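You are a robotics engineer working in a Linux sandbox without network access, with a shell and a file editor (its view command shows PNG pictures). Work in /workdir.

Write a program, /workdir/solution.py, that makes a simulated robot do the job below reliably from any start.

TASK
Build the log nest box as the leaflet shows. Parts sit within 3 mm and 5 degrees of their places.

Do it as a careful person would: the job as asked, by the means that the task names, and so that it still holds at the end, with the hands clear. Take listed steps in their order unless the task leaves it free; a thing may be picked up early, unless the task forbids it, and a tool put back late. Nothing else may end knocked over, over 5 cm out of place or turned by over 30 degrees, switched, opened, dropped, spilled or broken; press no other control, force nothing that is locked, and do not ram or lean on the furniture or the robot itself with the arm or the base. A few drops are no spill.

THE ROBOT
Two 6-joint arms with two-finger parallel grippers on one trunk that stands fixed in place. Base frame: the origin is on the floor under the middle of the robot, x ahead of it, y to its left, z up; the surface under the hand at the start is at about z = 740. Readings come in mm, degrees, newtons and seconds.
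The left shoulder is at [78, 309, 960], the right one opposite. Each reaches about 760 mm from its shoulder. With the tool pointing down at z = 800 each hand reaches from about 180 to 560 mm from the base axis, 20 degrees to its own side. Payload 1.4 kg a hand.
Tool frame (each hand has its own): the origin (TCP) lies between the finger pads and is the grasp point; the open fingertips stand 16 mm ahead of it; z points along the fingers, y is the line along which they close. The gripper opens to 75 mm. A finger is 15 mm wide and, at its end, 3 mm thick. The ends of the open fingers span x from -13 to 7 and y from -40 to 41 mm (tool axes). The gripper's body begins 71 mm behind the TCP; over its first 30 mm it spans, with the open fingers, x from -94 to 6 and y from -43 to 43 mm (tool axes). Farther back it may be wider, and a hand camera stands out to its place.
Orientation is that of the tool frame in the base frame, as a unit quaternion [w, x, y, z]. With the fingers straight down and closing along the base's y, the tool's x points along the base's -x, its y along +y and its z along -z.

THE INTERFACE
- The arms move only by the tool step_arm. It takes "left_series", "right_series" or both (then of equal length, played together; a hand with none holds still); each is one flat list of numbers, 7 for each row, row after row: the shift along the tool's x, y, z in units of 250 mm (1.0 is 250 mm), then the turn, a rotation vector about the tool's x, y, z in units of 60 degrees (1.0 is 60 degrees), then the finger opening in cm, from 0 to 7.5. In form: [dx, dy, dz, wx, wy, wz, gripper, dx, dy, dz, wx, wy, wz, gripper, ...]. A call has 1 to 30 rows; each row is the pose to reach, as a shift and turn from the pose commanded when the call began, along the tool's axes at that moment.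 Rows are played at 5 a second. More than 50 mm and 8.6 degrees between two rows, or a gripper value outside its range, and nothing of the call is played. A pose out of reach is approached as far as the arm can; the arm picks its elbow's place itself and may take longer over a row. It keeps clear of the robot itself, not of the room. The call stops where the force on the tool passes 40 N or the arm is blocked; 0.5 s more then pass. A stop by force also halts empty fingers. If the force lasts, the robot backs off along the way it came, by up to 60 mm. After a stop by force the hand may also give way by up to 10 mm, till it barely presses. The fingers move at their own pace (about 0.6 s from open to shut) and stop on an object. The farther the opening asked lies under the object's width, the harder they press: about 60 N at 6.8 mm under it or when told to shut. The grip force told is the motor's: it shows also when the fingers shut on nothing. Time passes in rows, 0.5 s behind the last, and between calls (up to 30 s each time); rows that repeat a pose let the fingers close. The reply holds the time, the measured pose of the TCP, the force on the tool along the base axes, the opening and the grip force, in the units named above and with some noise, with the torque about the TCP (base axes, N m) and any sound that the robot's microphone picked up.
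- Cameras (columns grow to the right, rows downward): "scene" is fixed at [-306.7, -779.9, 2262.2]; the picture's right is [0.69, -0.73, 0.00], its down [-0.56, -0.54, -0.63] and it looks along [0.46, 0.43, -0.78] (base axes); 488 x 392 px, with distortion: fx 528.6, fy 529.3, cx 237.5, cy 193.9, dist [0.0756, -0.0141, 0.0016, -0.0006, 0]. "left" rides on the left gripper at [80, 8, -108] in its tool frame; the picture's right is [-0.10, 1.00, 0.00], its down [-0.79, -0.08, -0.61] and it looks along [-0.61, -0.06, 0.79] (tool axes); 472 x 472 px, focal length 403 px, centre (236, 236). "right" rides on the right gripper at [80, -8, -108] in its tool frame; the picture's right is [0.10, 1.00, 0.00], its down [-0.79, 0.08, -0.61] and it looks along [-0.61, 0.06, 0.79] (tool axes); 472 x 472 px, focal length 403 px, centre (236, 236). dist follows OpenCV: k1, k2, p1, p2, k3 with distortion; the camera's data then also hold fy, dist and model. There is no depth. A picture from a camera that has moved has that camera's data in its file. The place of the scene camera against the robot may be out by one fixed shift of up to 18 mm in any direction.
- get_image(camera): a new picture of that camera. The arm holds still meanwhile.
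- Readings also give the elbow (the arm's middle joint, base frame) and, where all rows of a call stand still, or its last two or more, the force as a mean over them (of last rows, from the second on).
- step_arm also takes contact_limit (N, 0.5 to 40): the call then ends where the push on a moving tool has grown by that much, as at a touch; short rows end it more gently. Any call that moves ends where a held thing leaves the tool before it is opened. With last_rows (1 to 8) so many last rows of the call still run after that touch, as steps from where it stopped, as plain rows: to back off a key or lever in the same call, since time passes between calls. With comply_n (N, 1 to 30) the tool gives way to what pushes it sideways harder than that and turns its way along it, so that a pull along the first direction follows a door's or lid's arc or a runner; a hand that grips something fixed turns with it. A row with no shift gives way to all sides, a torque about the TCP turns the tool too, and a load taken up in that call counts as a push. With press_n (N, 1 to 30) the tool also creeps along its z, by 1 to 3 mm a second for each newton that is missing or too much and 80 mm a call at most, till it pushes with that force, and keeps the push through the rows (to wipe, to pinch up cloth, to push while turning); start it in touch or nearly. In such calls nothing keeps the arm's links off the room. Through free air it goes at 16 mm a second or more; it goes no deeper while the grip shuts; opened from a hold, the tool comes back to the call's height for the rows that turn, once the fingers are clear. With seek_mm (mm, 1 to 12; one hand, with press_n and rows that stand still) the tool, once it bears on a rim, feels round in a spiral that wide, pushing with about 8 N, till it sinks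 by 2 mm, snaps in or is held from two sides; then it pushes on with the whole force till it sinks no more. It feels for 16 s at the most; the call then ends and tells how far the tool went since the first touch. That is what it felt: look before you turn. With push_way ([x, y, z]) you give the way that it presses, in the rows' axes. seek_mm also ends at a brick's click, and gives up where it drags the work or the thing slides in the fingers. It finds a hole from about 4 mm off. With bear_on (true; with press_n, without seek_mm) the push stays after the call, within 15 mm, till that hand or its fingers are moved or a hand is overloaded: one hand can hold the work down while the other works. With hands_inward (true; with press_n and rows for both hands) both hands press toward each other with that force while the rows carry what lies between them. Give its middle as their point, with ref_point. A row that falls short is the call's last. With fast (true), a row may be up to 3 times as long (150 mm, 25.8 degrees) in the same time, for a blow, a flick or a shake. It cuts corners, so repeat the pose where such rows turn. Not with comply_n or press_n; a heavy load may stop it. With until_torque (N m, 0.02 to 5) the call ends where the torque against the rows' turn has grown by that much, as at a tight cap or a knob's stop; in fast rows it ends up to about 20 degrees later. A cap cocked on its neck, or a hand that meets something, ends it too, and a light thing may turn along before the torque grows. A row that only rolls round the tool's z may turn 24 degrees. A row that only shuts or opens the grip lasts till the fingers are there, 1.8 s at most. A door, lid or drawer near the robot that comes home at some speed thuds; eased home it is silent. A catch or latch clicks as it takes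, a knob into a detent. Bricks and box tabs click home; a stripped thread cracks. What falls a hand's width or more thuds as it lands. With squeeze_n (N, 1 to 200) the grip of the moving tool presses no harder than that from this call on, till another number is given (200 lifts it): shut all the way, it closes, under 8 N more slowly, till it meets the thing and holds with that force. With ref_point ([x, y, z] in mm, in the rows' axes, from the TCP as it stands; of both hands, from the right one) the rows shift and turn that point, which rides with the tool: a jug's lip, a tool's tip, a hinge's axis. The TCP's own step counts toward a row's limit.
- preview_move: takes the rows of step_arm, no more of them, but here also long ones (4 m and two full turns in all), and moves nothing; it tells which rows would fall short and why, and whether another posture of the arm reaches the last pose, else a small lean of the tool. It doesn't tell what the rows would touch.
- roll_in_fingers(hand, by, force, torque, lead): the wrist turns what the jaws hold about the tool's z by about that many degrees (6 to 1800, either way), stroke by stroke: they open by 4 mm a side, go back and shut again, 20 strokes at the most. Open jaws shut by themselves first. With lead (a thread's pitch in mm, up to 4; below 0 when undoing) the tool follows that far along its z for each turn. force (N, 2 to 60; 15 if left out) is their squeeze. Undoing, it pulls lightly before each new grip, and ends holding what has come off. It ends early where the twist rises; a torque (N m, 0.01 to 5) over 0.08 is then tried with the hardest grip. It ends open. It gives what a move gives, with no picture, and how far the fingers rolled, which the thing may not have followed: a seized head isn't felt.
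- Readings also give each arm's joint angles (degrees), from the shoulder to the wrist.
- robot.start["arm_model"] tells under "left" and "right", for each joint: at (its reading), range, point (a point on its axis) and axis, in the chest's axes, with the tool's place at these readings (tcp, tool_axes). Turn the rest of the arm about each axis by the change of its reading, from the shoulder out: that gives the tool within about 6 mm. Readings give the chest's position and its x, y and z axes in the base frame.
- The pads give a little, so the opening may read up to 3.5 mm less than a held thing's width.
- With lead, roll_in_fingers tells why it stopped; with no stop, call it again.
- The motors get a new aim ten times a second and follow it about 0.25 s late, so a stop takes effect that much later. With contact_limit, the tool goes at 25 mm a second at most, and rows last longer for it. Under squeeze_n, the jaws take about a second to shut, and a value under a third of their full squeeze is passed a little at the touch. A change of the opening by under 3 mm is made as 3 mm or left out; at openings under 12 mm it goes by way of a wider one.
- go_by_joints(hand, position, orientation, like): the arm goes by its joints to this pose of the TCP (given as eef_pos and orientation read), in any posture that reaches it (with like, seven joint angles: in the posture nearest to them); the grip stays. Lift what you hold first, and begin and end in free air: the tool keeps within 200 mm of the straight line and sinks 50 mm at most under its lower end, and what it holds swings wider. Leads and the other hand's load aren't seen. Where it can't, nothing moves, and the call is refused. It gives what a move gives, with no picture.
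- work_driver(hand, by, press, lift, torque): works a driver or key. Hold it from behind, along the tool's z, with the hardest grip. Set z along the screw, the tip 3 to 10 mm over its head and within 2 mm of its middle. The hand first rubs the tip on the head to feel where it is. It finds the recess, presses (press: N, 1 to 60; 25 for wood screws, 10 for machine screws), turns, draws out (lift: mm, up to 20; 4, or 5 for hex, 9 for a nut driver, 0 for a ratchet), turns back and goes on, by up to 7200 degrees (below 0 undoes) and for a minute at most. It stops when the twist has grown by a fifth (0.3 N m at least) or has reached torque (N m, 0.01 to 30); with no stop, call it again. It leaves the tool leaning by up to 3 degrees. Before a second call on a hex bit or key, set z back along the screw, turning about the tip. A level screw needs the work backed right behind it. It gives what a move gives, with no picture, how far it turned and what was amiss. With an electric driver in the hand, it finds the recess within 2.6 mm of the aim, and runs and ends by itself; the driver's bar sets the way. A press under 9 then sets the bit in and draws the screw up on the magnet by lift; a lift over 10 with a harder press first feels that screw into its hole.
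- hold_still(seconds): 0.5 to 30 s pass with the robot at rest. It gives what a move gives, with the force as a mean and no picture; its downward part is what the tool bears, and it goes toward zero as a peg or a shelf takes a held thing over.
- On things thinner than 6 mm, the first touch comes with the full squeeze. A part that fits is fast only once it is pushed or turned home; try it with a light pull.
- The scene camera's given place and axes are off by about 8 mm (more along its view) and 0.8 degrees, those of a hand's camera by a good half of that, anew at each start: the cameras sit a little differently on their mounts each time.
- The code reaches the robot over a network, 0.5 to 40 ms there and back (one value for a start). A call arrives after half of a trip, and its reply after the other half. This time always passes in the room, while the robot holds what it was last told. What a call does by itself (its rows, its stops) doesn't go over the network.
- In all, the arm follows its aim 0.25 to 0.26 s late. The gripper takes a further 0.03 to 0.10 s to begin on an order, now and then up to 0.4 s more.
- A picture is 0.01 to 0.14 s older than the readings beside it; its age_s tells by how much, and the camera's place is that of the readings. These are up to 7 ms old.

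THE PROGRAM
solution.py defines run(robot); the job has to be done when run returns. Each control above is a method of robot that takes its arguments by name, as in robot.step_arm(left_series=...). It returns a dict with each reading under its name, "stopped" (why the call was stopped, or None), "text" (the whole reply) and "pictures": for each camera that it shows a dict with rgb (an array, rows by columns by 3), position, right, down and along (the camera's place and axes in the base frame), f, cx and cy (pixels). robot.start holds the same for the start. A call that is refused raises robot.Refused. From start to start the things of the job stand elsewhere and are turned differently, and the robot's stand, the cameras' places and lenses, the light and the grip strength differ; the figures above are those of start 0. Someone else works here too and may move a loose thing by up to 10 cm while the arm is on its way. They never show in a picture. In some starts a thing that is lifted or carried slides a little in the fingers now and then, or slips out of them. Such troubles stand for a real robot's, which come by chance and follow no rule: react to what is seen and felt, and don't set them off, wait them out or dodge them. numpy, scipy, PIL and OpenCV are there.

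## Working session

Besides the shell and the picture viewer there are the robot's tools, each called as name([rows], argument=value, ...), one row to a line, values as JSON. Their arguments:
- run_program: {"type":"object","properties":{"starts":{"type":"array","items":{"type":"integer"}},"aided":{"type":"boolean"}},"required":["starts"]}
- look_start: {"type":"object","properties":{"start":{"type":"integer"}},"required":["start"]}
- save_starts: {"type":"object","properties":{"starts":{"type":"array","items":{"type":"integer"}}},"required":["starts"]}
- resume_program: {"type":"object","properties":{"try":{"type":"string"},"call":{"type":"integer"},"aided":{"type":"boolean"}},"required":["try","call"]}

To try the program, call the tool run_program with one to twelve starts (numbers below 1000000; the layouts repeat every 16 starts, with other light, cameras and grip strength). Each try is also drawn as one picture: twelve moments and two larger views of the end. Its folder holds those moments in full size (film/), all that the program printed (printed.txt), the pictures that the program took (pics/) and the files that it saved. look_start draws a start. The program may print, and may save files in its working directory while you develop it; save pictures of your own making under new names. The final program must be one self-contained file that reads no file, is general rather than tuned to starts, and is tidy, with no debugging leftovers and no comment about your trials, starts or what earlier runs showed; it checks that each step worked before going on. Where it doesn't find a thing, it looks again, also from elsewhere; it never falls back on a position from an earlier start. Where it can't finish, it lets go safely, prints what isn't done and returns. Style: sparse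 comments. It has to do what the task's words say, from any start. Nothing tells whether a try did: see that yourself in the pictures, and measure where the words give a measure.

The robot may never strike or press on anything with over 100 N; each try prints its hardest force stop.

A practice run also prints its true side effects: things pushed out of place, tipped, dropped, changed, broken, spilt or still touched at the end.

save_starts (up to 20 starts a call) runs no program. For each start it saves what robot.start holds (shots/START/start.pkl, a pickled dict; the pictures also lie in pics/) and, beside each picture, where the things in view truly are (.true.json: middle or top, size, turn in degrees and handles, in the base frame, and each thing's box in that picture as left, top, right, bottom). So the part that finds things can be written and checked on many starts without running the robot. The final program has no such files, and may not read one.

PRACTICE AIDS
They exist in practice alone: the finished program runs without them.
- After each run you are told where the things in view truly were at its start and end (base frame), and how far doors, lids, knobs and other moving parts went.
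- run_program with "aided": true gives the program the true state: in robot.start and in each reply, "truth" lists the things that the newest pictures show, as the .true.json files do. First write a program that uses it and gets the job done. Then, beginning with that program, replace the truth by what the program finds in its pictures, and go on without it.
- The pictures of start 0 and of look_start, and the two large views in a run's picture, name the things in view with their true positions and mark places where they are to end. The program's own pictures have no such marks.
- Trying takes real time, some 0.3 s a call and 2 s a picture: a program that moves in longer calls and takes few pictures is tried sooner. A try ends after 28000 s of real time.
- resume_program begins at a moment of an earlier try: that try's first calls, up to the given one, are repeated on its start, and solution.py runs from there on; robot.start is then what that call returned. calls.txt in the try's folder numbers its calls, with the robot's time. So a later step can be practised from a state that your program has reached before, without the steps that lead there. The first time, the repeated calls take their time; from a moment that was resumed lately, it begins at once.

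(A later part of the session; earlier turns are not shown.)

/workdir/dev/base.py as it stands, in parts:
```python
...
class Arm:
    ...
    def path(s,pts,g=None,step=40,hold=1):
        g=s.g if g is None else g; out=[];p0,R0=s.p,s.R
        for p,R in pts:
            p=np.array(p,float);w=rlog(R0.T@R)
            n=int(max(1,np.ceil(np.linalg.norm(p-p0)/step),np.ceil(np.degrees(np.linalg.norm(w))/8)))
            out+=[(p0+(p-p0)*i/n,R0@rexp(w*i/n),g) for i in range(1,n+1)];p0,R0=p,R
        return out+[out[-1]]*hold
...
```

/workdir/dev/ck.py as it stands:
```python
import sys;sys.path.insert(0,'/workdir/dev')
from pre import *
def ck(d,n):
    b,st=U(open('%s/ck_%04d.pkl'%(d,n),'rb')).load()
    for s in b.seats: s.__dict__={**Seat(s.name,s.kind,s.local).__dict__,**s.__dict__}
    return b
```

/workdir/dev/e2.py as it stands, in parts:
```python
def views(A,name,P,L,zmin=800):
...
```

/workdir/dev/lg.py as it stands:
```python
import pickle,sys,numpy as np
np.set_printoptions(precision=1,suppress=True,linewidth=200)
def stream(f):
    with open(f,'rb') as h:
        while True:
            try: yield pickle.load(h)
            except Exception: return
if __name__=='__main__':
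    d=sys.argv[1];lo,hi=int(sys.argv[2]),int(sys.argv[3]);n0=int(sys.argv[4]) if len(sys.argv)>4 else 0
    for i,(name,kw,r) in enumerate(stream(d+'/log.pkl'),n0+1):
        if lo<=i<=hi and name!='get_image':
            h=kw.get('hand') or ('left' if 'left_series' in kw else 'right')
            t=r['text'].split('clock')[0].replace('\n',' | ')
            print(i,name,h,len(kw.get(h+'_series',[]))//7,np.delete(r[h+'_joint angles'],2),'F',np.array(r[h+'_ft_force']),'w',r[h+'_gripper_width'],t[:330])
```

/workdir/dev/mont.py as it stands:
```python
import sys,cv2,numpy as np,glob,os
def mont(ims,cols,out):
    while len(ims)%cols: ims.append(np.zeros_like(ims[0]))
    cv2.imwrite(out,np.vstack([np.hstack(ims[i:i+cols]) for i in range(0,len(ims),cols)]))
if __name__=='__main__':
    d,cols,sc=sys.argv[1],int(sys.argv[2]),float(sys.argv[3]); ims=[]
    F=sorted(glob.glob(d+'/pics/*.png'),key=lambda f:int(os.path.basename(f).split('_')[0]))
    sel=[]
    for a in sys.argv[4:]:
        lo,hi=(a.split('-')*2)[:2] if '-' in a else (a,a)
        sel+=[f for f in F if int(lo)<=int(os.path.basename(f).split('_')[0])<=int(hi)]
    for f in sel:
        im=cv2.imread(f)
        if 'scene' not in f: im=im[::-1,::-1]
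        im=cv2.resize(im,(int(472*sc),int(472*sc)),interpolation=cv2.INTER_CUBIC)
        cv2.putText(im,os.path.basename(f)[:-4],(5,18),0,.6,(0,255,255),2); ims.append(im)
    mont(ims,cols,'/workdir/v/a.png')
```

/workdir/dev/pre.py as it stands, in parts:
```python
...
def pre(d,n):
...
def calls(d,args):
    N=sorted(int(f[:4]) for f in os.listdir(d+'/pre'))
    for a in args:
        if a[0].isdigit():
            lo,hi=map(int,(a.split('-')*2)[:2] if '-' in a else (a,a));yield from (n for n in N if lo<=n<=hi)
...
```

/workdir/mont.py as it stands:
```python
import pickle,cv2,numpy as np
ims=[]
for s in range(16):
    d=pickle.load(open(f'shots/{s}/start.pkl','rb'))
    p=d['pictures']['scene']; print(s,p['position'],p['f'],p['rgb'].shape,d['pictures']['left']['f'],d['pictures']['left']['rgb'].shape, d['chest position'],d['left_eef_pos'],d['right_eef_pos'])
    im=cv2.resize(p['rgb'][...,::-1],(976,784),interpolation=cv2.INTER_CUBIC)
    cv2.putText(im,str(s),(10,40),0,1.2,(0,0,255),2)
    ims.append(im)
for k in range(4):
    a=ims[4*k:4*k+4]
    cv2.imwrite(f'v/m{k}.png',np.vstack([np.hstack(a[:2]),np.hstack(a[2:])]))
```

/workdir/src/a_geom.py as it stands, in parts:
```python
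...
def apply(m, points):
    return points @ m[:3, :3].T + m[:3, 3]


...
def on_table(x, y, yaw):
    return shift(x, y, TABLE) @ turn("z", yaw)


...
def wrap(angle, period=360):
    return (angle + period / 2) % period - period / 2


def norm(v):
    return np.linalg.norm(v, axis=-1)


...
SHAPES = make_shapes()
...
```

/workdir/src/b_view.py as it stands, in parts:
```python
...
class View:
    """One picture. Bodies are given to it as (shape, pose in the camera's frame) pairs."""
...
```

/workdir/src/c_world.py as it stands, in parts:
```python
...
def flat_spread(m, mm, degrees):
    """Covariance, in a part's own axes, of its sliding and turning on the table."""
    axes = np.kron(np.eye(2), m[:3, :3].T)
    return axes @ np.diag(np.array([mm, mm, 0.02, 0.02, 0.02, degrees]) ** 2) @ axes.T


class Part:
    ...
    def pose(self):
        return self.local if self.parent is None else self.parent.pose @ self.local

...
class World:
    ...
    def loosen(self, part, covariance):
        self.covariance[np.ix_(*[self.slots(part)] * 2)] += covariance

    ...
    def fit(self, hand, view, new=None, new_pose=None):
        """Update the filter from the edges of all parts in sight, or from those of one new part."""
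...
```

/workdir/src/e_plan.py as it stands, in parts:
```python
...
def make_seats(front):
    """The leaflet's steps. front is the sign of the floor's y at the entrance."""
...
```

run_program(starts=[16,17,18,19,20,21,23,24,25,31], aided=true)

```text
start 16: the program ran to its end; ended at 802 s after 487 calls; force stops 0; side effects: none; picture: runs/016_start16/film.png
truly, at the start (base frame, mm): nest box floor middle [591.0, 58.0, 755.0], turned 94.0 degrees; long log middle [373.0, 283.0, 754.0], turned -78.0 degrees; long log middle [428.0, 264.0, 754.0], turned -90.0 degrees; short log middle [576.0, -117.0, 754.0], turned -5.0 degrees; short log middle [443.0, -163.0, 754.0], turned -1.0 degrees; long log middle [488.0, 268.0, 754.0], turned -92.0 degrees; long log middle [530.0, 275.0, 754.0], turned -91.0 degrees; short log middle [501.0, -232.0, 754.0], turned -24.0 degrees; short log middle [467.0, -460.0, 754.0], turned 163.0 degrees; long log middle [583.0, 306.0, 754.0], turned -91.0 degrees; long log middle [754.0, 235.0, 754.0], turned 102.0 degrees; short log middle [459.0, -311.0, 754.0], turned 4.0 degrees; short log middle [454.0, -387.0, 754.0], turned 13.0 degrees; long log middle [661.0, 353.0, 754.0], turned -96.0 degrees; long log middle [360.0, 27.0, 754.0], turned -85.0 degrees; holed gable middle [453.0, 433.0, 772.0], turned 28.0 degrees
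truly, at the end (base frame, mm): nest box floor middle [426.0, 39.0, 755.0], turned 90.0 degrees; long log middle [426.0, -13.0, 798.0], turned 0.0 degrees; long log middle [426.0, -14.0, 770.0], turned -180.0 degrees; short log middle [364.0, 38.0, 784.0], turned 90.0 degrees; short log middle [488.0, 39.0, 784.0], turned 90.0 degrees; long log middle [426.0, 91.0, 770.0], turned 180.0 degrees; long log middle [426.0, 91.0, 798.0], turned -180.0 degrees; short log middle [488.0, 39.0, 812.0], turned 90.0 degrees; short log middle [365.0, 38.0, 839.0], turned -90.0 degrees; long log middle [427.0, -13.0, 825.0], turned -179.0 degrees; long log middle [426.0, 91.0, 853.0], turned -180.0 degrees; short log middle [364.0, 38.0, 812.0], turned 90.0 degrees; short log middle [488.0, 40.0, 839.0], turned 90.0 degrees; long log middle [427.0, -13.0, 853.0], turned -180.0 degrees; long log middle [426.0, 91.0, 825.0], turned 1.0 degrees; holed gable middle [364.0, 39.0, 885.0], turned -89.0 degrees
The nest box is built.

start 17: the program ran to its end; ended at 720 s after 428 calls; force stops 0; side effects: none; picture: runs/016_start17/film.png
truly, at the start (base frame, mm): nest box floor middle [555.0, -40.0, 755.0], turned -88.0 degrees; long log middle [314.0, 244.0, 754.0], turned -109.0 degrees; long log middle [385.0, 201.0, 754.0], turned -96.0 degrees; short log middle [361.0, -130.0, 754.0], turned 3.0 degrees; short log middle [473.0, -192.0, 754.0], turned -20.0 degrees; long log middle [438.0, 220.0, 754.0], turned -91.0 degrees; long log middle [490.0, 205.0, 754.0], turned -87.0 degrees; short log middle [411.0, -269.0, 754.0], turned -1.0 degrees; short log middle [446.0, -348.0, 754.0], turned -9.0 degrees; long log middle [539.0, 204.0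, 754.0], turned -88.0 degrees; long log middle [596.0, 252.0, 754.0], turned -96.0 degrees; short log middle [324.0, -424.0, 754.0], turned -103.0 degrees; short log middle [575.0, -513.0, 754.0], turned 168.0 degrees; long log middle [653.0, 187.0, 754.0], turned 93.0 degrees; long log middle [305.0, 47.0, 754.0], turned -96.0 degrees; holed gable middle [351.0, 443.0, 772.0], turned -127.0 degrees
truly, at the end (base frame, mm): nest box floor middle [411.0, -28.0, 755.0], turned -91.0 degrees; short log middle [473.0, -29.0, 839.0], turned 89.0 degrees; short log middle [473.0, -30.0, 784.0], turned 89.0 degrees; long log middle [413.0, 24.0, 770.0], turned 179.0 degrees; short log middle [349.0, -28.0, 784.0], turned 89.0 degrees; short log middle [473.0, -30.0, 812.0], turned 89.0 degrees; long log middle [412.0, 23.0, 798.0], turned 179.0 degrees; short log middle [349.0, -28.0, 812.0], turned -91.0 degrees; short log middle [349.0, -27.0, 839.0], turned -91.0 degrees; long log middle [412.0, 24.0, 853.0], turned 179.0 degrees; long log middle [412.0, 24.0, 825.0], turned -1.0 degrees; holed gable middle [349.0, -27.0, 885.0], turned 89.0 degrees; plain gable middle [473.0, -29.0, 885.0], turned 89.0 degrees; green roof middle [410.0, -28.0, 909.0], turned 89.0 degrees
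The nest box is built.

start 18: the program ran to its end; ended at 803 s after 473 calls; force stops 0; side effects: none; picture: runs/016_start18/film.png
truly, at the start (base frame, mm): nest box floor middle [523.0, -124.0, 755.0], turned 168.0 degrees; long log middle [510.0, 271.0, 754.0], turned 171.0 degrees; long log middle [316.0, 169.0, 754.0], turned -73.0 degrees; short log middle [384.0, -182.0, 754.0], turned 98.0 degrees; short log middle [345.0, -297.0, 754.0], turned 7.0 degrees; long log middle [390.0, 222.0, 754.0], turned -86.0 degrees; long log middle [437.0, 93.0, 754.0], turned -93.0 degrees; short log middle [363.0, -355.0, 754.0], turned -172.0 degrees; short log middle [358.0, -433.0, 754.0], turned 0.0 degrees; long log middle [662.0, 123.0, 754.0], turned 100.0 degrees; long log middle [511.0, 144.0, 754.0], turned 100.0 degrees; short log middle [467.0, -586.0, 754.0], turned -91.0 degrees; short log middle [358.0, -528.0, 754.0], turned -22.0 degrees; long log middle [595.0, 140.0, 754.0], turned -92.0 degrees; long log middle [275.0, -66.0, 754.0], turned -71.0 degrees; holed gable middle [399.0, 404.0, 772.0], turned -23.0 degrees
truly, at the end (base frame, mm): nest box floor middle [375.0, 6.0, 755.0], turned -179.0 degrees; long log middle [324.0, 4.0, 798.0], turned 90.0 degrees; long log middle [428.0, 5.0, 825.0], turned -89.0 degrees; short log middle [376.0, -57.0, 784.0], turned 1.0 degrees; short log middle [375.0, 67.0, 784.0], turned 1.0 degrees; long log middle [428.0, 6.0, 770.0], turned -89.0 degrees; long log middle [324.0, 4.0, 825.0], turned -89.0 degrees; short log middle [376.0, -58.0, 812.0], turned -180.0 degrees; short log middle [375.0, 67.0, 812.0], turned 0.0 degrees; long log middle [429.0, 6.0,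 853.0], turned 90.0 degrees; long log middle [324.0, 5.0, 770.0], turned 91.0 degrees; short log middle [376.0, 67.0, 839.0], turned 1.0 degrees; short log middle [377.0, -57.0, 839.0], turned 1.0 degrees; long log middle [325.0, 5.0, 853.0], turned -90.0 degrees; long log middle [428.0, 5.0, 798.0], turned -90.0 degrees; holed gable middle [376.0, 68.0, 885.0], turned 1.0 degrees
The nest box is built.

start 19: the program ran to its end; ended at 732 s after 446 calls; force stops 0; side effects: none; picture: runs/016_start19/film.png
truly, at the start (base frame, mm): nest box floor middle [455.0, 78.0, 755.0], turned -90.0 degrees; long log middle [281.0, 296.0, 754.0], turned -76.0 degrees; long log middle [586.0, 275.0, 754.0], turned 89.0 degrees; short log middle [358.0, -67.0, 754.0], turned -16.0 degrees; short log middle [325.0, -304.0, 754.0], turned 5.0 degrees; long log middle [313.0, 609.0, 754.0], turned 69.0 degrees; long log middle [411.0, 332.0, 754.0], turned -111.0 degrees; short log middle [348.0, -157.0, 754.0], turned 8.0 degrees; short log middle [362.0, -218.0, 754.0], turned -2.0 degrees; long log middle [486.0, 279.0, 754.0], turned 95.0 degrees; long log middle [547.0, 307.0, 754.0], turned -93.0 degrees; short log middle [338.0, -260.0, 754.0], turned 1.0 degrees; short log middle [453.0, -407.0, 754.0], turned 24.0 degrees; long log middle [632.0, 264.0, 754.0], turned -85.0 degrees; long log middle [314.0, 65.0, 754.0], turned 91.0 degrees; holed gable middle [453.0, 539.0, 772.0], turned 115.0 degrees
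truly, at the end (base frame, mm): nest box floor middle [401.0, 59.0, 755.0], turned -90.0 degrees; long log middle [401.0, 110.0, 770.0], turned 0.0 degrees; long log middle [400.0, 110.0, 798.0], turned 0.0 degrees; short log middle [463.0, 57.0, 839.0], turned 90.0 degrees; short log middle [339.0, 57.0, 812.0], turned 90.0 degrees; long log middle [401.0, 109.0, 825.0], turned 0.0 degrees; long log middle [400.0, 6.0, 798.0], turned -180.0 degrees; short log middle [463.0, 58.0, 784.0], turned 90.0 degrees; short log middle [339.0, 58.0, 784.0], turned 90.0 degrees; long log middle [400.0, 6.0, 770.0], turned 0.0 degrees; long log middle [401.0, 5.0, 825.0], turned 0.0 degrees; short log middle [463.0, 57.0, 812.0], turned 90.0 degrees; short log middle [339.0, 58.0, 839.0], turned 90.0 degrees; long log middle [401.0, 109.0, 853.0], turned 0.0 degrees; long log middle [401.0, 5.0, 853.0], turned 0.0 degrees; holed gable middle [339.0, 57.0, 885.0], turned 90.0 degrees
The nest box is built.

start 20: the program ran to its end; ended at 732 s after 433 calls; force stops 0; side effects: none; picture: runs/016_start20/film.png
truly, at the start (base frame, mm): nest box floor middle [575.0, 44.0, 755.0], turned -93.0 degrees; long log middle [350.0, 242.0, 754.0], turned -87.0 degrees; long log middle [396.0, 267.0, 754.0], turned -93.0 degrees; short log middle [584.0, -78.0, 754.0], turned 176.0 degrees; short log middle [445.0, -151.0, 754.0], turned -6.0 degrees; long log middle [450.0, 241.0, 754.0], turned -91.0 degrees; long log middle [568.0, 241.0, 754.0], turned -84.0 degrees; short log middle [431.0, -196.0, 754.0], turned 0.0 degrees; short log middle [530.0, -439.0, 754.0], turned 4.0 degrees; long log middle [709.0, 71.0, 754.0], turned 90.0 degrees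; long log middle [619.0, 262.0, 754.0], turned -92.0 degrees; short log middle [462.0, -245.0, 754.0], turned 2.0 degrees; short log middle [410.0, -337.0, 754.0], turned 35.0 degrees; long log middle [716.0, 275.0, 754.0], turned -50.0 degrees; long log middle [374.0, -27.0, 754.0], turned 76.0 degrees; holed gable middle [478.0, 498.0, 772.0], turned -35.0 degrees
truly, at the end (base frame, mm): nest box floor middle [446.0, 46.0, 755.0], turned -89.0 degrees; long log middle [445.0, 98.0, 798.0], turned -178.0 degrees; long log middle [445.0, 98.0, 770.0], turned -179.0 degrees; short log middle [508.0, 48.0, 812.0], turned 92.0 degrees; short log middle [385.0, 44.0, 839.0], turned 92.0 degrees; long log middle [445.0, 99.0, 853.0], turned -178.0 degrees; short log middle [384.0, 44.0, 812.0], turned 92.0 degrees; short log middle [509.0, 48.0, 839.0], turned 91.0 degrees; long log middle [445.0, 98.0, 825.0], turned 2.0 degrees; holed gable middle [384.0, 45.0, 885.0], turned -88.0 degrees; plain gable middle [508.0, 48.0, 885.0], turned 92.0 degrees; green roof middle [445.0, 47.0, 909.0], turned 92.0 degrees
The nest box is built.

start 21: the program ran to its end; ended at 757 s after 452 calls; force stops 0; side effects: none; picture: runs/016_start21/film.png
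truly, at the start (base frame, mm): nest box floor middle [480.0, 0.0, 755.0], turned -90.0 degrees; long log middle [290.0, 190.0, 754.0], turned -64.0 degrees; long log middle [383.0, 520.0, 754.0], turned -35.0 degrees; short log middle [449.0, -118.0, 754.0], turned 7.0 degrees; short log middle [336.0, -230.0, 754.0], turned 17.0 degrees; long log middle [381.0, 210.0, 754.0], turned -92.0 degrees; long log middle [422.0, 229.0, 754.0], turned -93.0 degrees; short log middle [526.0, -464.0, 754.0], turned 171.0 degrees; short log middle [365.0, -306.0, 754.0], turned 167.0 degrees; long log middle [462.0, 213.0, 754.0], turned 89.0 degrees; long log middle [535.0, 219.0, 754.0], turned -80.0 degrees; short log middle [338.0, -360.0, 754.0], turned 1.0 degrees; short log middle [328.0, -523.0, 754.0], turned 102.0 degrees; long log middle [615.0, 151.0, 754.0], turned -97.0 degrees; long log middle [271.0, -88.0, 754.0], turned -104.0 degrees; holed gable middle [350.0, 384.0, 772.0], turned -24.0 degrees
truly, at the end (base frame, mm): nest box floor middle [413.0, -18.0, 755.0], turned -89.0 degrees; long log middle [412.0, 32.0, 825.0], turned 1.0 degrees; short log middle [475.0, -19.0, 839.0], turned 91.0 degrees; short log middle [475.0, -18.0, 784.0], turned 91.0 degrees; short log middle [351.0, -21.0, 839.0], turned -89.0 degrees; short log middle [351.0, -19.0, 784.0], turned -89.0 degrees; long log middle [412.0, 34.0, 770.0], turned 1.0 degrees; long log middle [412.0, 33.0, 798.0], turned 1.0 degrees; short log middle [350.0, -20.0, 812.0], turned -89.0 degrees; long log middle [413.0, 32.0, 853.0], turned 1.0 degrees; holed gable middle [351.0, -21.0, 885.0], turned -89.0 degrees; green roof middle [412.0, -20.0, 909.0], turned 91.0 degrees
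The nest box is built.

start 23: the program ran to its end; ended at 908 s after 440 calls; force stops 0; side effects: none; picture: runs/016_start23/film.png
truly, at the start (base frame, mm): nest box floor middle [616.0, -115.0, 755.0], turned -96.0 degrees; long log middle [388.0, 144.0, 754.0], turned -99.0 degrees; long log middle [417.0, 397.0, 754.0], turned 34.0 degrees; short log middle [440.0, -318.0, 754.0], turned -127.0 degrees; short log middle [402.0, -212.0, 754.0], turned -2.0 degrees; long log middle [330.0, 190.0, 754.0], turned -91.0 degrees; long log middle [478.0, 160.0, 754.0], turned -66.0 degrees; short log middle [485.0, -655.0, 754.0], turned 128.0 degrees; short log middle [434.0, -415.0, 754.0], turned -6.0 degrees; long log middle [566.0, 138.0, 754.0], turned -92.0 degrees; long log middle [627.0, 140.0, 754.0], turned -88.0 degrees; short log middle [413.0, -457.0, 754.0], turned 0.0 degrees; short log middle [527.0, -510.0, 754.0], turned 0.0 degrees; long log middle [684.0, 103.0, 754.0], turned -89.0 degrees; long log middle [378.0, -54.0, 754.0], turned -83.0 degrees; holed gable middle [606.0, 319.0, 772.0], turned -163.0 degrees
truly, at the end (base frame, mm): nest box floor middle [440.0, -50.0, 755.0], turned -91.0 degrees; long log middle [442.0, 1.0, 826.0], turned -1.0 degrees; long log middle [440.0, -103.0, 826.0], turned -1.0 degrees; short log middle [378.0, -50.0, 784.0], turned -91.0 degrees; short log middle [502.0, -50.0, 784.0], turned 89.0 degrees; long log middle [440.0, -102.0, 798.0], turned 180.0 degrees; long log middle [439.0, -102.0, 770.0], turned -1.0 degrees; short log middle [379.0, -50.0, 840.0], turned -91.0 degrees; short log middle [503.0, -51.0, 812.0], turned 90.0 degrees; long log middle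 [441.0, 2.0, 770.0], turned -1.0 degrees; long log middle [441.0, -103.0, 854.0], turned 180.0 degrees; short log middle [379.0, -50.0, 812.0], turned 90.0 degrees; short log middle [503.0, -51.0, 840.0], turned 89.0 degrees; long log middle [726.0, 104.0, 749.0], turned -106.0 degrees; long log middle [441.0, 2.0, 798.0], turned 0.0 degrees; holed gable middle [461.0, 296.0, 772.0], turned -180.0 degrees
Stopped: the long log 8 could not be seated.
Not done: long log 8, plain gable, holed gable, ridge log, roof.

start 24: the program ran to its end; ended at 861 s after 507 calls; force stops 0; side effects: none; picture: runs/016_start24/film.png
truly, at the start (base frame, mm): nest box floor middle [534.0, -110.0, 755.0], turned -95.0 degrees; long log middle [305.0, 127.0, 754.0], turned -85.0 degrees; long log middle [380.0, 125.0, 754.0], turned -91.0 degrees; short log middle [450.0, -235.0, 754.0], turned 6.0 degrees; short log middle [381.0, -296.0, 754.0], turned -1.0 degrees; long log middle [427.0, 132.0, 754.0], turned -93.0 degrees; long log middle [677.0, 219.0, 754.0], turned 86.0 degrees; short log middle [384.0, -353.0, 754.0], turned -1.0 degrees; short log middle [406.0, -401.0, 754.0], turned -8.0 degrees; long log middle [523.0, 306.0, 754.0], turned -78.0 degrees; long log middle [542.0, 90.0, 754.0], turned -106.0 degrees; short log middle [386.0, -495.0, 754.0], turned 1.0 degrees; short log middle [284.0, -440.0, 754.0], turned -89.0 degrees; long log middle [609.0, 159.0, 754.0], turned -94.0 degrees; long log middle [381.0, 14.0, 754.0], turned -1.0 degrees; holed gable middle [341.0, 303.0, 772.0], turned 61.0 degrees
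truly, at the end (base frame, mm): nest box floor middle [455.0, -66.0, 755.0], turned -91.0 degrees; long log middle [454.0, -119.0, 770.0], turned 179.0 degrees; long log middle [454.0, -119.0, 798.0], turned 179.0 degrees; short log middle [517.0, -68.0, 784.0], turned 89.0 degrees; short log middle [393.0, -66.0, 784.0], turned 89.0 degrees; long log middle [456.0, -15.0, 770.0], turned 179.0 degrees; long log middle [457.0, -16.0, 853.0], turned 179.0 degrees; short log middle [518.0, -68.0, 812.0], turned 89.0 degrees; short log middle [394.0, -67.0, 812.0], turned 89.0 degrees; long log middle [456.0, -15.0, 798.0], turned 179.0 degrees; long log middle [456.0, -15.0, 825.0], turned 0.0 degrees; short log middle [394.0, -67.0, 839.0], turned 89.0 degrees; short log middle [518.0, -68.0, 839.0], turned 89.0 degrees; long log middle [455.0, -119.0, 825.0], turned 0.0 degrees; holed gable middle [394.0, -67.0, 885.0], turned -91.0 degrees; green roof middle [455.0, -68.0, 909.0], turned -91.0 degrees
The nest box is built.

start 25: the program ran to its end; ended at 823 s after 483 calls; force stops 0; side effects: none; picture: runs/016_start25/film.png
truly, at the start (base frame, mm): nest box floor middle [451.0, -80.0, 755.0], turned -93.0 degrees; long log middle [283.0, 145.0, 754.0], turned -95.0 degrees; long log middle [424.0, 60.0, 754.0], turned 1.0 degrees; short log middle [198.0, 159.0, 754.0], turned 89.0 degrees; short log middle [289.0, -260.0, 754.0], turned -2.0 degrees; long log middle [328.0, 199.0, 754.0], turned -91.0 degrees; long log middle [384.0, 225.0, 754.0], turned -89.0 degrees; short log middle [284.0, -304.0, 754.0], turned -6.0 degrees; short log middle [315.0, -428.0, 754.0], turned -165.0 degrees; long log middle [430.0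, 175.0, 754.0], turned -89.0 degrees; long log middle [611.0, 37.0, 754.0], turned 88.0 degrees; short log middle [379.0, -512.0, 754.0], turned -163.0 degrees; short log middle [286.0, -359.0, 754.0], turned -7.0 degrees; long log middle [557.0, 124.0, 754.0], turned 102.0 degrees; long log middle [233.0, -75.0, 754.0], turned -91.0 degrees; holed gable middle [307.0, 428.0, 772.0], turned -157.0 degrees
truly, at the end (base frame, mm): nest box floor middle [422.0, -38.0, 755.0], turned -92.0 degrees; long log middle [421.0, -90.0, 798.0], turned 178.0 degrees; long log middle [425.0, 15.0, 853.0], turned -2.0 degrees; short log middle [485.0, -39.0, 839.0], turned 88.0 degrees; short log middle [485.0, -40.0, 784.0], turned 88.0 degrees; long log middle [425.0, 14.0, 798.0], turned -2.0 degrees; long log middle [421.0, -90.0, 825.0], turned -2.0 degrees; short log middle [361.0, -36.0, 812.0], turned 88.0 degrees; short log middle [361.0, -36.0, 784.0], turned -92.0 degrees; long log middle [424.0, 14.0, 770.0], turned -2.0 degrees; long log middle [424.0, 14.0, 825.0], turned 178.0 degrees; short log middle [485.0, -40.0, 812.0], turned -92.0 degrees; short log middle [361.0, -35.0, 839.0], turned 88.0 degrees; long log middle [421.0, -90.0, 770.0], turned 178.0 degrees; long log middle [421.0, -89.0, 853.0], turned 178.0 degrees; holed gable middle [361.0, -35.0, 885.0], turned 88.0 degrees
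The nest box is built.

start 31: the program ran to its end; ended at 736 s after 447 calls; force stops 0; side effects: none; picture: runs/016_start31/film.png
truly, at the start (base frame, mm): nest box floor middle [567.0, 91.0, 755.0], turned -84.0 degrees; long log middle [358.0, 354.0, 754.0], turned -96.0 degrees; long log middle [417.0, 294.0, 754.0], turned -81.0 degrees; short log middle [417.0, -55.0, 754.0], turned -6.0 degrees; short log middle [437.0, -116.0, 754.0], turned -8.0 degrees; long log middle [479.0, 328.0, 754.0], turned -85.0 degrees; long log middle [531.0, 299.0, 754.0], turned -97.0 degrees; short log middle [452.0, -211.0, 754.0], turned 4.0 degrees; short log middle [440.0, -405.0, 754.0], turned -148.0 degrees; long log middle [619.0, 333.0, 754.0], turned -78.0 degrees; long log middle [729.0, 118.0, 754.0], turned 87.0 degrees; short log middle [453.0, -260.0, 754.0], turned 6.0 degrees; short log middle [473.0, -319.0, 754.0], turned 9.0 degrees; long log middle [725.0, 328.0, 754.0], turned -85.0 degrees; long log middle [364.0, 67.0, 754.0], turned -84.0 degrees; holed gable middle [439.0, 500.0, 772.0], turned 162.0 degrees
truly, at the end (base frame, mm): nest box floor middle [448.0, 48.0, 755.0], turned -89.0 degrees; long log middle [450.0, -4.0, 825.0], turned -178.0 degrees; long log middle [447.0, 100.0, 770.0], turned -179.0 degrees; short log middle [387.0, 47.0, 839.0], turned 91.0 degrees; short log middle [510.0, 50.0, 784.0], turned -89.0 degrees; long log middle [447.0, 100.0, 798.0], turned -179.0 degrees; long log middle [450.0, -4.0, 798.0], turned 1.0 degrees; short log middle [386.0, 46.0, 784.0], turned 91.0 degrees; short log middle [511.0, 50.0, 839.0], turned -89.0 degrees; long log middle [448.0, 100.0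, 825.0], turned 2.0 degrees; long log middle [449.0, 101.0, 853.0], turned -179.0 degrees; short log middle [511.0, 50.0, 812.0], turned 92.0 degrees; short log middle [387.0, 46.0, 812.0], turned 92.0 degrees; long log middle [451.0, -3.0, 853.0], turned 1.0 degrees; long log middle [449.0, -4.0, 770.0], turned -179.0 degrees; holed gable middle [387.0, 47.0, 885.0], turned 91.0 degrees
The nest box is built.
```

```bash
cd /workdir && rm -rf old/src_016 && cp -r src old/src_016 && python3 dev/tr.py runs/016_start*; python3 dev/dr.py runs/016_start* | tail -12; python3 dev/sm.py runs/016_start23 | cut -c1-600 | head -12
```

```text
016_start16 x  0.0  0.0  0.0  0.0  0.5  0.5  0.5  0.0  nan  nan | y -0.5 -0.5  0.0 -0.5  0.0  0.0  0.0 -0.0  nan  nan | z -1 -1 nan nan | max 1.7 yaw 1 tilt 0 15
016_start17 x  1.0  0.0  0.0  0.0  0.0  0.0  0.0 -0.0  nan  nan | y  0.0 -1.0 -1.0 -1.0  0.0  0.0  0.0 -0.1  nan  nan | z -1 -1 nan nan | max 1.2 yaw 0 tilt 0 15
016_start18 x  1.0  0.5  1.0  0.5  1.0  1.5  2.0  2.1  nan  nan | y -0.5 -1.0 -1.5 -1.5 -1.5 -1.0 -0.5  0.0  nan  nan | z -1 -1 nan nan | max 2.5 yaw 1 tilt 180 15
016_start19 x -0.5  0.0 -1.0  0.0  0.0  0.0  0.0  0.0  nan  nan | y -1.0 -1.0 -1.0 -2.0 -2.0 -1.5 -2.0 -2.0  nan  nan | z -1 -1 nan nan | max 2.3 yaw 0 tilt 0 15
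016_start20 x  0.5  0.0  0.5  0.0  0.5  1.0  0.5 -0.0  nan  nan | y  0.0  0.0  0.0  0.0  0.0  0.0  0.5  0.1  nan  nan | z -1 -1 nan nan | max 1.7 yaw 1 tilt 0 15
016_start21 x -0.5  0.0 -0.5 -1.0  0.0  0.0  0.5 -0.0  nan  nan | y  0.0 -0.5 -1.0 -1.0 -2.0 -2.0 -2.0 -1.9  nan  nan | z -1 -1 nan nan | max 2.4 yaw 0 tilt 0 15
016_start23 x  0.0  0.0  0.5  1.0  1.0  1.0  1.5  nan  nan  nan | y  0.0  0.0  0.0 -0.5 -1.0 -0.5  0.0  nan  nan  nan | z -4 nan nan nan | max 8.1 yaw 1 tilt 0 14
016_start24 x  0.0  0.0  0.0  1.0  0.5  1.0  1.0  1.0  nan  nan | y -1.0 -1.0 -1.0 -1.5 -1.0 -1.5 -2.0 -2.1  nan  nan | z -1 -1 nan nan | max 2.6 yaw 1 tilt 0 15
016_start25 x  0.5  1.0  1.0  1.0  0.5  1.0  1.0  1.0  nan  nan | y  0.0  0.0  0.0  0.0  0.0  1.0  1.0  1.5  nan  nan | z -1 -1 nan nan | max 2.4 yaw 0 tilt 180 16
016_start31 x  0.0  0.0  0.5  1.0  1.0  1.0  2.0  1.5  nan  nan | y  0.0  0.0  0.0  0.0  0.0  0.5  1.0  1.0  nan  nan | z -1 -1 nan nan | max 2.8 yaw 1 tilt 0 16
mean [[ 0.2  0.2  0.2  0.4  0.5  0.7  0.9  0.6  nan  nan]
 [-0.3 -0.5 -0.6 -0.8 -0.8 -0.5 -0.4 -0.4  nan  nan]
 [ 0.   0.   0.   0.  -0.9 -0.9 -1.3 -1.   nan  nan]]
016_start24 end 12:0.8,-0.1,0.1 13:-0.2,-0.1,-0.4 14:0.5,0.8,0.4 15:1.0,-0.2,-0.0 16:0.8,0.5,0.4 17:-0.9,-0.6,-0.1
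016_start25 end 12:0.2,-0.6,-0.3 13:0.1,0.2,-0.3 14:0.9,-0.1,-0.0 15:-0.1,0.8,0.4 16:0.6,-0.1,0.5 17:-0.3,1.3,0.0
016_start31 end 12:0.6,0.5,-0.3 13:0.2,0.7,-0.2 14:0.6,1.1,0.2 15:1.8,0.8,0.2 16:1.2,0.2,0.8 17:0.9,0.5,0.3
long left 65 above [-0.1  0.1]±[1.1 1. ] down [-0.1  0.2]±[0.6 0.4] rel-down [ 0.1 -0. ]±[0.4 0.3] end-rel [ 0.2 -0.1]±[0.2 0.3] end-below [-0.1  0.3]±[0.4 0.3]
long right 14 above [-0.5  0.2]±[1.  1.1] down [-0.3 -0.2]±[0.4 0.2] rel-down [0.2 0. ]±[0.3 0.4] end-rel [0.2 0. ]±[0.2 0.3] end-below [-0.2  0.1]±[0.4 0.3]
short left 3 above [-0.3  1. ]±[1.3 0.6] down [ 0.3 -0.2]±[0.2 0.7] rel-down [-0.3  0.3]±[0.2 0.4] end-rel [ 0.4 -0.3]±[0.2 0.2] end-below [ 0.5 -0.3]±[0.5 0.5]
short right 57 above [ 0.2 -0.1]±[1.2 1.1] down [ 0.3 -0.3]±[0.4 0.5] rel-down [-0.1  0.2]±[0.2 0.3] end-rel [ 0.2 -0.2]±[0.2 0.3] end-below [ 0.3 -0.3]±[0.4 0.3]
gable left 17 above [-0.2  0.4]±[1.3 0.8] down [ 0.8 -0.3]±[0.7 1.2] rel-down [-0.4  0.2]±[0.5 1.3] end-rel [0.3 0.4]±[0.3 0.9] end-below [0.3 0.4]±[0.4 0.4]
gable right 1 above [-0.1 -0.2]±[0. 0.] down [0.2 0.4]±[0. 0.] rel-down [-0.2  3.2]±[0. 0.] end-rel [ 1.1 -3.8]±[0. 0.] end-below [ 0.7 -0.1]±[0. 0.]
ridge left 3 above [0.2 1. ]±[0.9 0.8] down [-0.1  0.2]±[0.2 0.2] rel-down [0.4 0. ]±[0.5 0.3] end-rel [-0.1  0.1]±[0.2 0.2] end-below [-0.4  0. ]±[0.3 0.1]
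ridge right 6 above [0.1 0.2]±[1.4 0.8] down [0.1 0.1]±[0.3 0.5] rel-down [0.7 0. ]±[0.4 0.2] end-rel [-0. -0.]±[0.1 0.1] end-below [ 0.1 -0.3]±[0.1 0.3]
roof left 9 above [-0.8  0.4]±[0.8 1.1] down [ 0.  -0.2]±[0.7 1.1] rel-down [-0.1  0.1]±[0.1 0.2] end-rel [-0.3  0.3]±[0.3 0.8] end-below [-1.  -0.2]±[0.7 0.6]
runs/016_start23 <9 resync False [-0 2 -3 0 0 -0]> s7 <36 site [445 -40] 10 now 107 [ 628 -116 755 ]> <36 relocate long [390 -54 754 ] ('left', 0, 2)> <50 relocate long [400 143 754 ] ('left', 0, 1)> <64 relocate ridge [489 -69 748] ('right', 0, 2)> <70 pinch width 12.8 tilt 0 pitch 15> <87 slid floor True [452 -51 755 ] -91 goal [445 -40] -90 0> <87 relocate gable [743 100 772] ('left', 40, 19)> <94 pinch width 0.0 tilt 40 pitch 27> <97 stand up gable 90 [769 90 749 ] [32, 32] [None, None]> <97 relocate gable [769 90 749 ] []> 
  97:l1l <105 resync False [ 0 1 -3 1 -0 -0 ]> aD  <115 stand up gable 90 [769 90 749 ] [32, 31] [None, None]> <115 relocate gable [769 90 749 ] []> <115 relocate long [579 137 753] ('left', 8, 6)> <127 stand up gable 90 [768 90 749 ] [31, 31] [None, None]> <127 relocate gable [768 90 749 ] []> <127 stand up long 90 [669 104 749 ] [38, 38] [None, None]> <127 relocate long [669 104 749 ] ('right', -34, 21)> <134 pinch width 0.0 tilt -34 pitch 33> <137 stand up gable 90 [769 90 749 ] [32, 31] [None, None]> <137 relocate gable [769 90 749 ] []> <137 stand up long 90 [676 106 749 ] [38, 38] [None,
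  137:l2l aad aD   | 161:s1r aD   | 179:s2r aD   | 194:l3r aD   | 209:l4l aD  
  225:s3r ad aD   | 246:s4r aD  
  261:l5l <269 resync False [-0 0 -1 1 0 -0]> aD   | 279:l6l aaD   | 298:s5r aaD   | 316:s6r aD  
  332:l7! <332 relocate long [639 139 753] ('left', -28, 14)> 
  346:l7l aD  <361 stand up long 90 [686 106 749] [38, 38] [None, None]> <361 relocate long [686 106 749] ('left', 28, 13)> s2 <374 stand up gable 90 [766 91 749 ] [30, 31] [None, None]> <374 relocate gable [766 91 749 ] []> <374 stand up long 90 [686 105 749 ] [38, 38] [None, None]> <374 relocate long [686 105 749 ] ('left', 28, 13)> <379 pinch width 0.0 tilt 28 pitch 15> <382 stand up gable 90 [774 88 749 ] [30, 32] [None, None]> <382 relocate gable [774 88 749 ] []> <382 stand up long 90 [710 102 749 ] [38, 38] [None, None]> <382 relocate long [710 102 749 ] ('left', 34, 16)> <390 pinch wid
  425:l8! <425 relocate long [738 101 749 ] []> <425 relocate long [738 101 749 ] []> <425 relocate gable [782 90 749 ] []> <425 relocate gable [619 317 772] ('left', 0, 1)> <439 stand up long 90 [739 102 749 ] [38, 38] [None, None]> <439 relocate long [739 102 749 ] []> <439 stand up gable 90 [782 91 749 ] [30, 29] [None, None]> <439 relocate gable [782 91 749 ] []> 
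  439:l8! <439 relocate long [739 102 749 ] []> <439 relocate long [739 102 749 ] []> <439 relocate gable [782 91 749 ] []> <439 stand up long 90 [739 102 749 ] [38, 38] [None, None]> <439 relocate long [739 102 749 ] []> <439 stand up gable 90 [782 91 749 ] [31, 31] [None, None]> <439 relocate gable [782 91 749 ] []> 
  439:l8! <439 relocate long [739 102 749 ] []> <439 relocate long [739 102 749 ] []> <439 relocate gable [782 91 749 ] []> <439 stand up long 90 [739 102 749 ] [38, 38] [None, None]> <439 relocate long [739 102 749 ] []> <439 stand up gable 90 [782 91 749 ] [30, 31] [None, None]> <439 relocate gable [782 91 749 ] []> 
  439:l8! <439 relocate long [739 102 749 ] []> <439 relocate long [739 102 749 ] []> <439 relocate gable [782 91 749 ] []> <439 stand up long 90 [739 102 749 ] [38, 38] [None, None]> <439 relocate long [739 102 749 ] []> 
  439:l8! <439 relocate long [739 102 749 ] []> <439 relocate long [739 102 749 ] []> <439 relocate gable [782 91 749 ] []> <439 stand up long 90 [739 102 749 ] [38, 38] [None, None]> <439 relocate long [739 102 749 ] []> 
```

```bash
cd /workdir && cat > dev/de.py <<'EOF'
# estimated per-layer offsets (base axes) just before the ridge goes on
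import sys;sys.path.insert(0,'/workdir/dev')
from vw import *
S=make_seats(1)
for d in sys.argv[1:]:
    last=None
    for n,h,eye,q,P in (v[:5] for v in stream(d+'/views.pkl')):
        F=[p for p in P if p[0]=='floor']
        B=[p for p in P if p[3]=='Part']
        if F and len(B)<=16: last=(F[0][1],B)
    F,B=last;E={}
    for p in B:
        for i,s in enumerate(S):
            e=(p[1]-F@s.local)[:3,3]
            if s.kind==p[0] and norm(e)<7: E.setdefault(i//2,[]).append(e)
    m=np.array([np.mean(E[k],0) for k in sorted(E)])
    print(d[5:],'x',*['%4.1f'%v for v in m[:,0]],'| y',*['%4.1f'%v for v in m[:,1]],'floor',F[:3,3].round(1))
EOF
python3 dev/de.py runs/016_start*; sed -n '/^87 /,/^137 /p' runs/016_start23/notes.txt | cut -c1-170 | grep -v -e 'stand up' -e '\[\]$' -e checkpoint | head -60
```

```text
016_start16 x -0.3  0.4  0.1  0.7  0.3  0.4  0.6  0.7 | y  0.1 -0.0 -0.0 -0.1  0.4  0.4  0.3  1.0 floor [429.9  43.8 740.3]
016_start17 x  0.0  0.3  0.1 -0.1 -0.2 -0.1 -0.3  0.0 | y -0.1 -0.5 -0.1 -0.6 -0.4 -0.4 -0.1  0.4 floor [407.5 -22.6 740. ]
016_start18 x  0.3  0.0  0.4  0.2  0.6  0.2  0.5  0.5 | y -0.0 -0.5 -0.0 -0.7 -0.3 -0.3 -0.5  0.1 floor [381.6  -6.9 740.3]
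016_start19 x -0.4  0.3  0.2 -0.3  0.2  0.2  0.4  0.6 | y  0.5  0.1  0.6 -0.2 -0.2 -0.5 -0.0  0.2 floor [392.8  63.8 740.1]
016_start20 x -0.2  0.2  0.2  0.6  0.1  0.7  0.5  1.1 | y  0.3  0.2  0.3 -0.1  0.2 -0.0  0.3  0.6 floor [452.4  39.7 740.2]
016_start21 x  0.0  0.4  0.0  0.3 -0.3  0.4  0.5  1.0 | y  0.1 -0.4 -0.1 -0.9 -0.3 -0.4 -0.6 -0.6 floor [419.4 -16.  739.7]
016_start23 x -0.2 -0.0 -0.1  0.5  0.0  0.4  0.5 | y  0.2 -0.6  0.1 -0.2  0.0 -0.0  0.3 floor [452.  -51.7 740.2]
016_start24 x -0.0  0.5  0.1  0.3 -0.1  0.3  0.2  0.7 | y -0.1 -0.3 -0.1 -0.6 -0.1 -0.1 -0.0  0.4 floor [449.5 -65.7 740. ]
016_start25 x  0.3  0.5  0.2  0.6  0.2  0.6  0.1  0.4 | y -0.1 -0.5 -0.2 -0.5  0.2 -0.3 -0.3  0.2 floor [419.2 -26.7 740.2]
016_start31 x -0.1  0.6 -0.1  0.7  0.3  0.8  0.3  1.1 | y  0.1 -0.1  0.5  0.2  0.5  0.2  0.5  0.9 floor [439.2  45.  740.1]
87 slid floor True [452.5 -51.6 755. ] -91.14157253183745 goal [445. -40.] -90.0 0
87 relocate gable [743.6 100.1 772.2] ('left', 40, 19.4)
90 approach gable miss [ 0.3 -0.2  2.  -0.1 -0.1  0.2] seen 157 q 0.97 0.99
91 at grasp [ 2.1 -2.6  1.7 -0.2  0.2 -0. ]
92 at grasp [-1.1  2.5  0.4 -0.2 -0.1  0. ]
94 pinch width 0.0 tilt 40 pitch 27
97 --- long log 1 plans 5 ('left', array([490.7, 159. , 754. ]), 0.8)
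99 approach long miss [ 0.6  0.6  0.7  0.  -0.1 -0. ] seen 236 q 0.94 0.91
100 at grasp [ 3.5 -0.5  0.2  0.1  0.4  0.2]
101 at grasp [-0.2 -0.6 -2.2 -0.2 -0.1  0.3]
102 pinch width 17.1 tilt 0 pitch 21
104 in hand [-0.5  0.1  0.   0.2  0.1 -0.2] seen 341 q 0.95 w 17.1
105 resync False [ 0.   1.7 -3.   1.8 -0.  -0. ]
108 hover [ 0.2 -0.5 36.6  0.2 -0.5 37.1] roll -0.3 q 0.98/0.94 278 None
110 above [-1.9  0.6 19.6 -1.9  0.8 19. ] roll -0.0 q 0.97/0.96 279 None
111 felt [-0.1  0.5  0.3 -0.1  0.3  0.2] roll -0.2 q 0.97/0.96 279 None
112 down [-0.8  0.4  1.4 -0.8 -0.   1.2] roll -0.3 q 0.95/0.94 281 None
115 released [0.  0.2 0.6 0.  0.2 0.3] roll -0.2 q 0.96/0.95 335 None
115 sits? long log 1 [0.  0.2 0.6 0.  0.2 0.3] roll -0.2 q 0.95 335
115 relocate long [579.2 137.  753.9] ('left', 8, 6.8)
117 approach long miss [ 0.5 -0.5 -0.2  0.3 -0.1 -0. ] seen 334 q 0.97 0.84
118 at grasp [-1.1  1.4 -0.6 -0.2  0.2 -0.1]
119 pinch width 17.1 tilt 8 pitch 15
121 in hand [-0.1 -0.1  0.9 -0.4 -0.1 -0.1] seen 337 q 0.96 w 17.1
127 set down long True [495.8 195.9 754. ] q 0.96 wish True
127 relocate long [669.2 104.7 749. ] ('right', -34, 21.1)
130 approach long miss [ 0.2  0.8  0.1 -0.1 -0.3  0.1] seen 203 q 0.91 0.92
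131 at grasp [ 0.1  4.7  1.9 -0.4  0.2  0. ]
132 at grasp [-1.4  2.6  0.3 -0.8  0.3  0.2]
134 pinch width 0.0 tilt -34 pitch 33
```

```bash
cd /workdir && cat > dev/lean.py <<'EOF'
# single-view estimates of the wall's lean (layers 5-7) against the truth
import sys;sys.path.insert(0,'/workdir/dev')
from ck import *
from vw import stream
import lib;lib.note=lambda *a:None
S=make_seats(1);K={'long log':'long','short log':'short'}
R=[]
for d in sys.argv[1:]:
    N=[l.split() for l in open(d+'/notes.txt')]
    a=[int(w[0]) for w in N if w[1:5]==['sits?','long','log','8']];b=[int(w[0]) for w in N if w[1:3]==['sits?','ridge']]
    if not a or not b: continue
    a,b=a[-1],b[0];tr=None
    for i,(name,kw,o) in enumerate(stream(d+'/log.pkl')):
        if i+1>b: break
        T=o.get('truth',[]);f=[t for t in T if t['name']=='nest box floor']
        if i+1<a or not f: continue
        F=on_table(*f[0]['centre'][:2],f[0]['yaw']);E={}
        for t in T:
            for j,s in enumerate(S):
                e=np.array(t['centre'])-apply(F@s.local,SHAPES[s.kind].centre)
                if s.kind==K.get(t['name']) and norm(e)<6: E[j]=e[:2]
        if all(j in E for j in range(8,14)): tr=np.mean([E[j] for j in range(8,14)],0)
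    if tr is None: continue
    out={'left':[],'right':[]};old=None
    for n in calls(d,['%d-%d'%(a,b)]):
        h,pic=pre(d,n);w=h.world;B=[p for p in w.parts if isinstance(p.parent,Part) and p.seat]
        if not B: continue
        fl=B[0].parent
        def lean(): return np.mean([(p.pose-fl.pose@p.seat.local)[:2,3] for p in B if 70<p.seat.local[2,3]<105],0)
        old=lean()
        for p in B: w.loosen(p,flat_spread(p.local,1.0,.4))
        w.loosen(fl,flat_spread(fl.local,1,.4))
        h.view=View(pic,h.camera,h.opening);w.fit(h,h.view)
        if fl.seen>40 and sum(p.seen for p in B)>500: out[h.name].append(lean())
    al=np.array(out['left']+out['right']);R.append((tr,old,al.mean(0)))
    print(d[5:],'true',tr,'filter',old,*['%s %d %s±%s'%(k[0],len(v),np.mean(v,0),np.std(v,0)) for k,v in out.items() if v])
R=np.array(R);print('filter err',(R[:,1]-R[:,0]).mean(0),(R[:,1]-R[:,0]).std(0),'loosened err',(R[:,2]-R[:,0]).mean(0),(R[:,2]-R[:,0]).std(0),'true',R[:,0].mean(0),R[:,0].std(0))
EOF
time python3 dev/lean.py runs/016_start* runs/015_start{6,8,10,11,12,13,14}
```

```text
016_start16 true [0.3 0. ] filter [0.4 0.4] l 5 [0.4 0.3]±[0.1 0.1]
016_start17 true [0. 0.] filter [-0.2 -0.3] l 4 [-0.2 -0.2]±[0.1 0. ]
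016_start18 true [ 1.5 -1. ] filter [ 0.5 -0.4] l 6 [ 0.5 -0.4]±[0.1 0.1]
016_start19 true [ 0.  -1.8] filter [ 0.3 -0.2] l 8 [ 0.3 -0.2]±[0.1 0.1]
016_start20 true [0.7 0.2] filter [0.4 0.2] l 2 [0.4 0.3]±[0.1 0.1]
016_start21 true [ 0.2 -1.8] filter [ 0.2 -0.4] l 5 [ 0.1 -0.5]±[0.1 0.1]
016_start24 true [ 1.  -1.5] filter [ 0.2 -0.1] l 2 [ 0.2 -0.1]±[0.1 0. ] r 2 [ 0.2 -0.1]±[0.  0.1]
016_start25 true [0.8 0.7] filter [ 0.3 -0.1] l 6 [ 0.3 -0.1]±[0.1 0.1]
016_start31 true [1.3 1.2] filter [0.5 0.4] l 6 [0.5 0.6]±[0.1 0.1]
015_start6 true [ 2.  -0.3] filter [ 0.9 -0.1] l 6 [ 0.9 -0.1]±[0.1 0.1]
015_start8 true [1.7 0.8] filter [ 0.4 -0. ] l 2 [0.6 0. ]±[0.1 0. ] r 1 [ 0.5 -0. ]±[0. 0.]
015_start10 true [ 1.8 -0.2] filter [ 0.4 -0. ] l 2 [0.7 0.2]±[0.2 0.3] r 5 [ 0.6 -0.2]±[0.1 0.1]
015_start11 true [0.8 0.5] filter [ 0.5 -0. ] l 7 [0.5 0. ]±[0.1 0. ] r 4 [ 0.6 -0.3]±[0.1 0. ]
015_start12 true [1.7 0.5] filter [1.1 0. ] l 8 [ 1.2 -0. ]±[0.1 0.1] r 1 [ 1.  -0.3]±[0. 0.]
015_start13 true [0.8 0.7] filter [1.2 0.1] l 8 [1.2 0.1]±[0.2 0. ]
015_start14 true [0.3 1. ] filter [0.4 0.4] l 6 [0.3 0.6]±[0.1 0.1]
filter err [-0.5  0.1] [0.5 0.8] loosened err [-0.5  0.1] [0.5 0.8] true [ 0.9 -0.1] [0.6 1. ]
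real	1m13.437s
user	1m11.493s
sys	0m0.988s
```

```bash
cd /workdir && sed -e 's/        for p in B: w.loosen(p,flat_spread(p.local,1.0,.4))/        for p in B: w.loosen(p,flat_spread(p.local,2.0,.4));p.local=inv(fl.pose)@shift(*(np.array([1,-1])*1.5*(p.seat.local[2,3]-2)\/90))@p.pose/' dev/lean.py > /tmp/lean2.py && python3 /tmp/lean2.py runs/016_start{18,19,21,24,31} runs/015_start{6,10}
```

```text
016_start18 true [ 1.5 -1. ] filter [ 0.5 -0.4] l 6 [ 1.5 -1.2]±[0.4 0.3]
016_start19 true [ 0.  -1.8] filter [ 0.3 -0.2] l 8 [ 1.2 -1.2]±[0.2 0.1]
016_start21 true [ 0.2 -1.8] filter [ 0.2 -0.4] l 4 [ 1.  -1.5]±[0.3 0.1]
016_start24 true [ 1.  -1.5] filter [ 0.2 -0.1] l 2 [ 1. -1.]±[0.2 0.3] r 2 [ 1.3 -1.2]±[0. 0.]
016_start31 true [1.3 1.2] filter [0.5 0.4] l 6 [ 1.4 -0.4]±[0.1 0.3]
015_start6 true [ 2.  -0.3] filter [ 0.9 -0.1] l 7 [ 1.7 -1.1]±[0.2 0.3]
015_start10 true [ 1.8 -0.2] filter [ 0.4 -0. ] l 2 [ 1.7 -0.6]±[0.1 0.8] r 5 [ 1.9 -0.8]±[0.1 0.1]
filter err [-0.7  0.7] [0.6 0.8] loosened err [ 0.3 -0.2] [0.5 0.7] true [ 1.1 -0.8] [0.7 1. ]
```

```bash
cd /workdir && cat > /tmp/mv.py <<'EOF'
import sys;sys.path.insert(0,'/workdir/dev')
from vw import *
K={'long log':'long','short log':'short','holed gable':'gable','plain gable':'gable','nest box floor':'floor'}
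S=make_seats(1);R={};Z={}
for d in sys.argv[1:]:
    N=[l.split() for l in open(d+'/notes.txt')];want=[int(w[0]) for w in N if w[1:2]==['released']];prev=None
    for i,(name,kw,o) in enumerate(stream(d+'/log.pkl')):
        if i+1 in want:
            f=[t for t in o['truth'] if t['name']=='nest box floor']
            if not f: continue
            F=on_table(*f[0]['centre'][:2],wrap(f[0]['yaw']-45,180)+45);T={'F':np.array(f[0]['centre'][:2])}
            for t in o['truth']:
                for j,s in enumerate(S):
                    e=np.array(t['centre'])-apply(F@s.local,SHAPES[s.kind].centre)
                    if s.kind==K.get(t['name']) and norm(e)<6: T[j]=np.array(t['centre'][:2]);Z.setdefault(j//2,[]).append(e[2])
            if prev:
                new=[j for j in T if j not in prev]
                if len(new)==1:
                    for j in prev:
                        if j in T: R.setdefault(99 if j=='F' else new[0]//2-j//2,[]).append(T[j]-prev[j])
            prev={**(prev or {}),**T} if 0 else T
for k,v in sorted(R.items()): print('depth',k,len(v),'mean',np.mean(v,0).round(2),'abs',np.abs(v).mean(0).round(2))
print({k:round(np.mean(v),2) for k,v in Z.items()})
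EOF
python3 /tmp/mv.py runs/016_start* runs/015_start{6,8,10,11,12,13,14}
```

```text
depth -2 1 mean [0. 0.] abs [0. 0.]
depth -1 2 mean [0. 0.] abs [0. 0.]
depth 0 118 mean [0.  0.1] abs [0.2 0.2]
depth 1 438 mean [ 0. -0.] abs [0.4 0.5]
depth 2 369 mean [-0.  -0.1] abs [0.2 0.3]
depth 3 302 mean [-0.  0.] abs [0.1 0.1]
depth 4 233 mean [ 0. -0.] abs [0. 0.]
depth 5 168 mean [ 0. -0.] abs [0. 0.]
depth 6 97 mean [ 0. -0.] abs [0. 0.]
depth 7 34 mean [0. 0.] abs [0. 0.]
depth 99 236 mean [0. 0.] abs [0. 0.]
{0: np.float64(0.0), 1: np.float64(0.0), 2: np.float64(0.0), 3: np.float64(0.0), 4: np.float64(-0.41), 5: np.float64(-0.52), 6: np.float64(-0.73), 7: np.float64(-0.49)}
```

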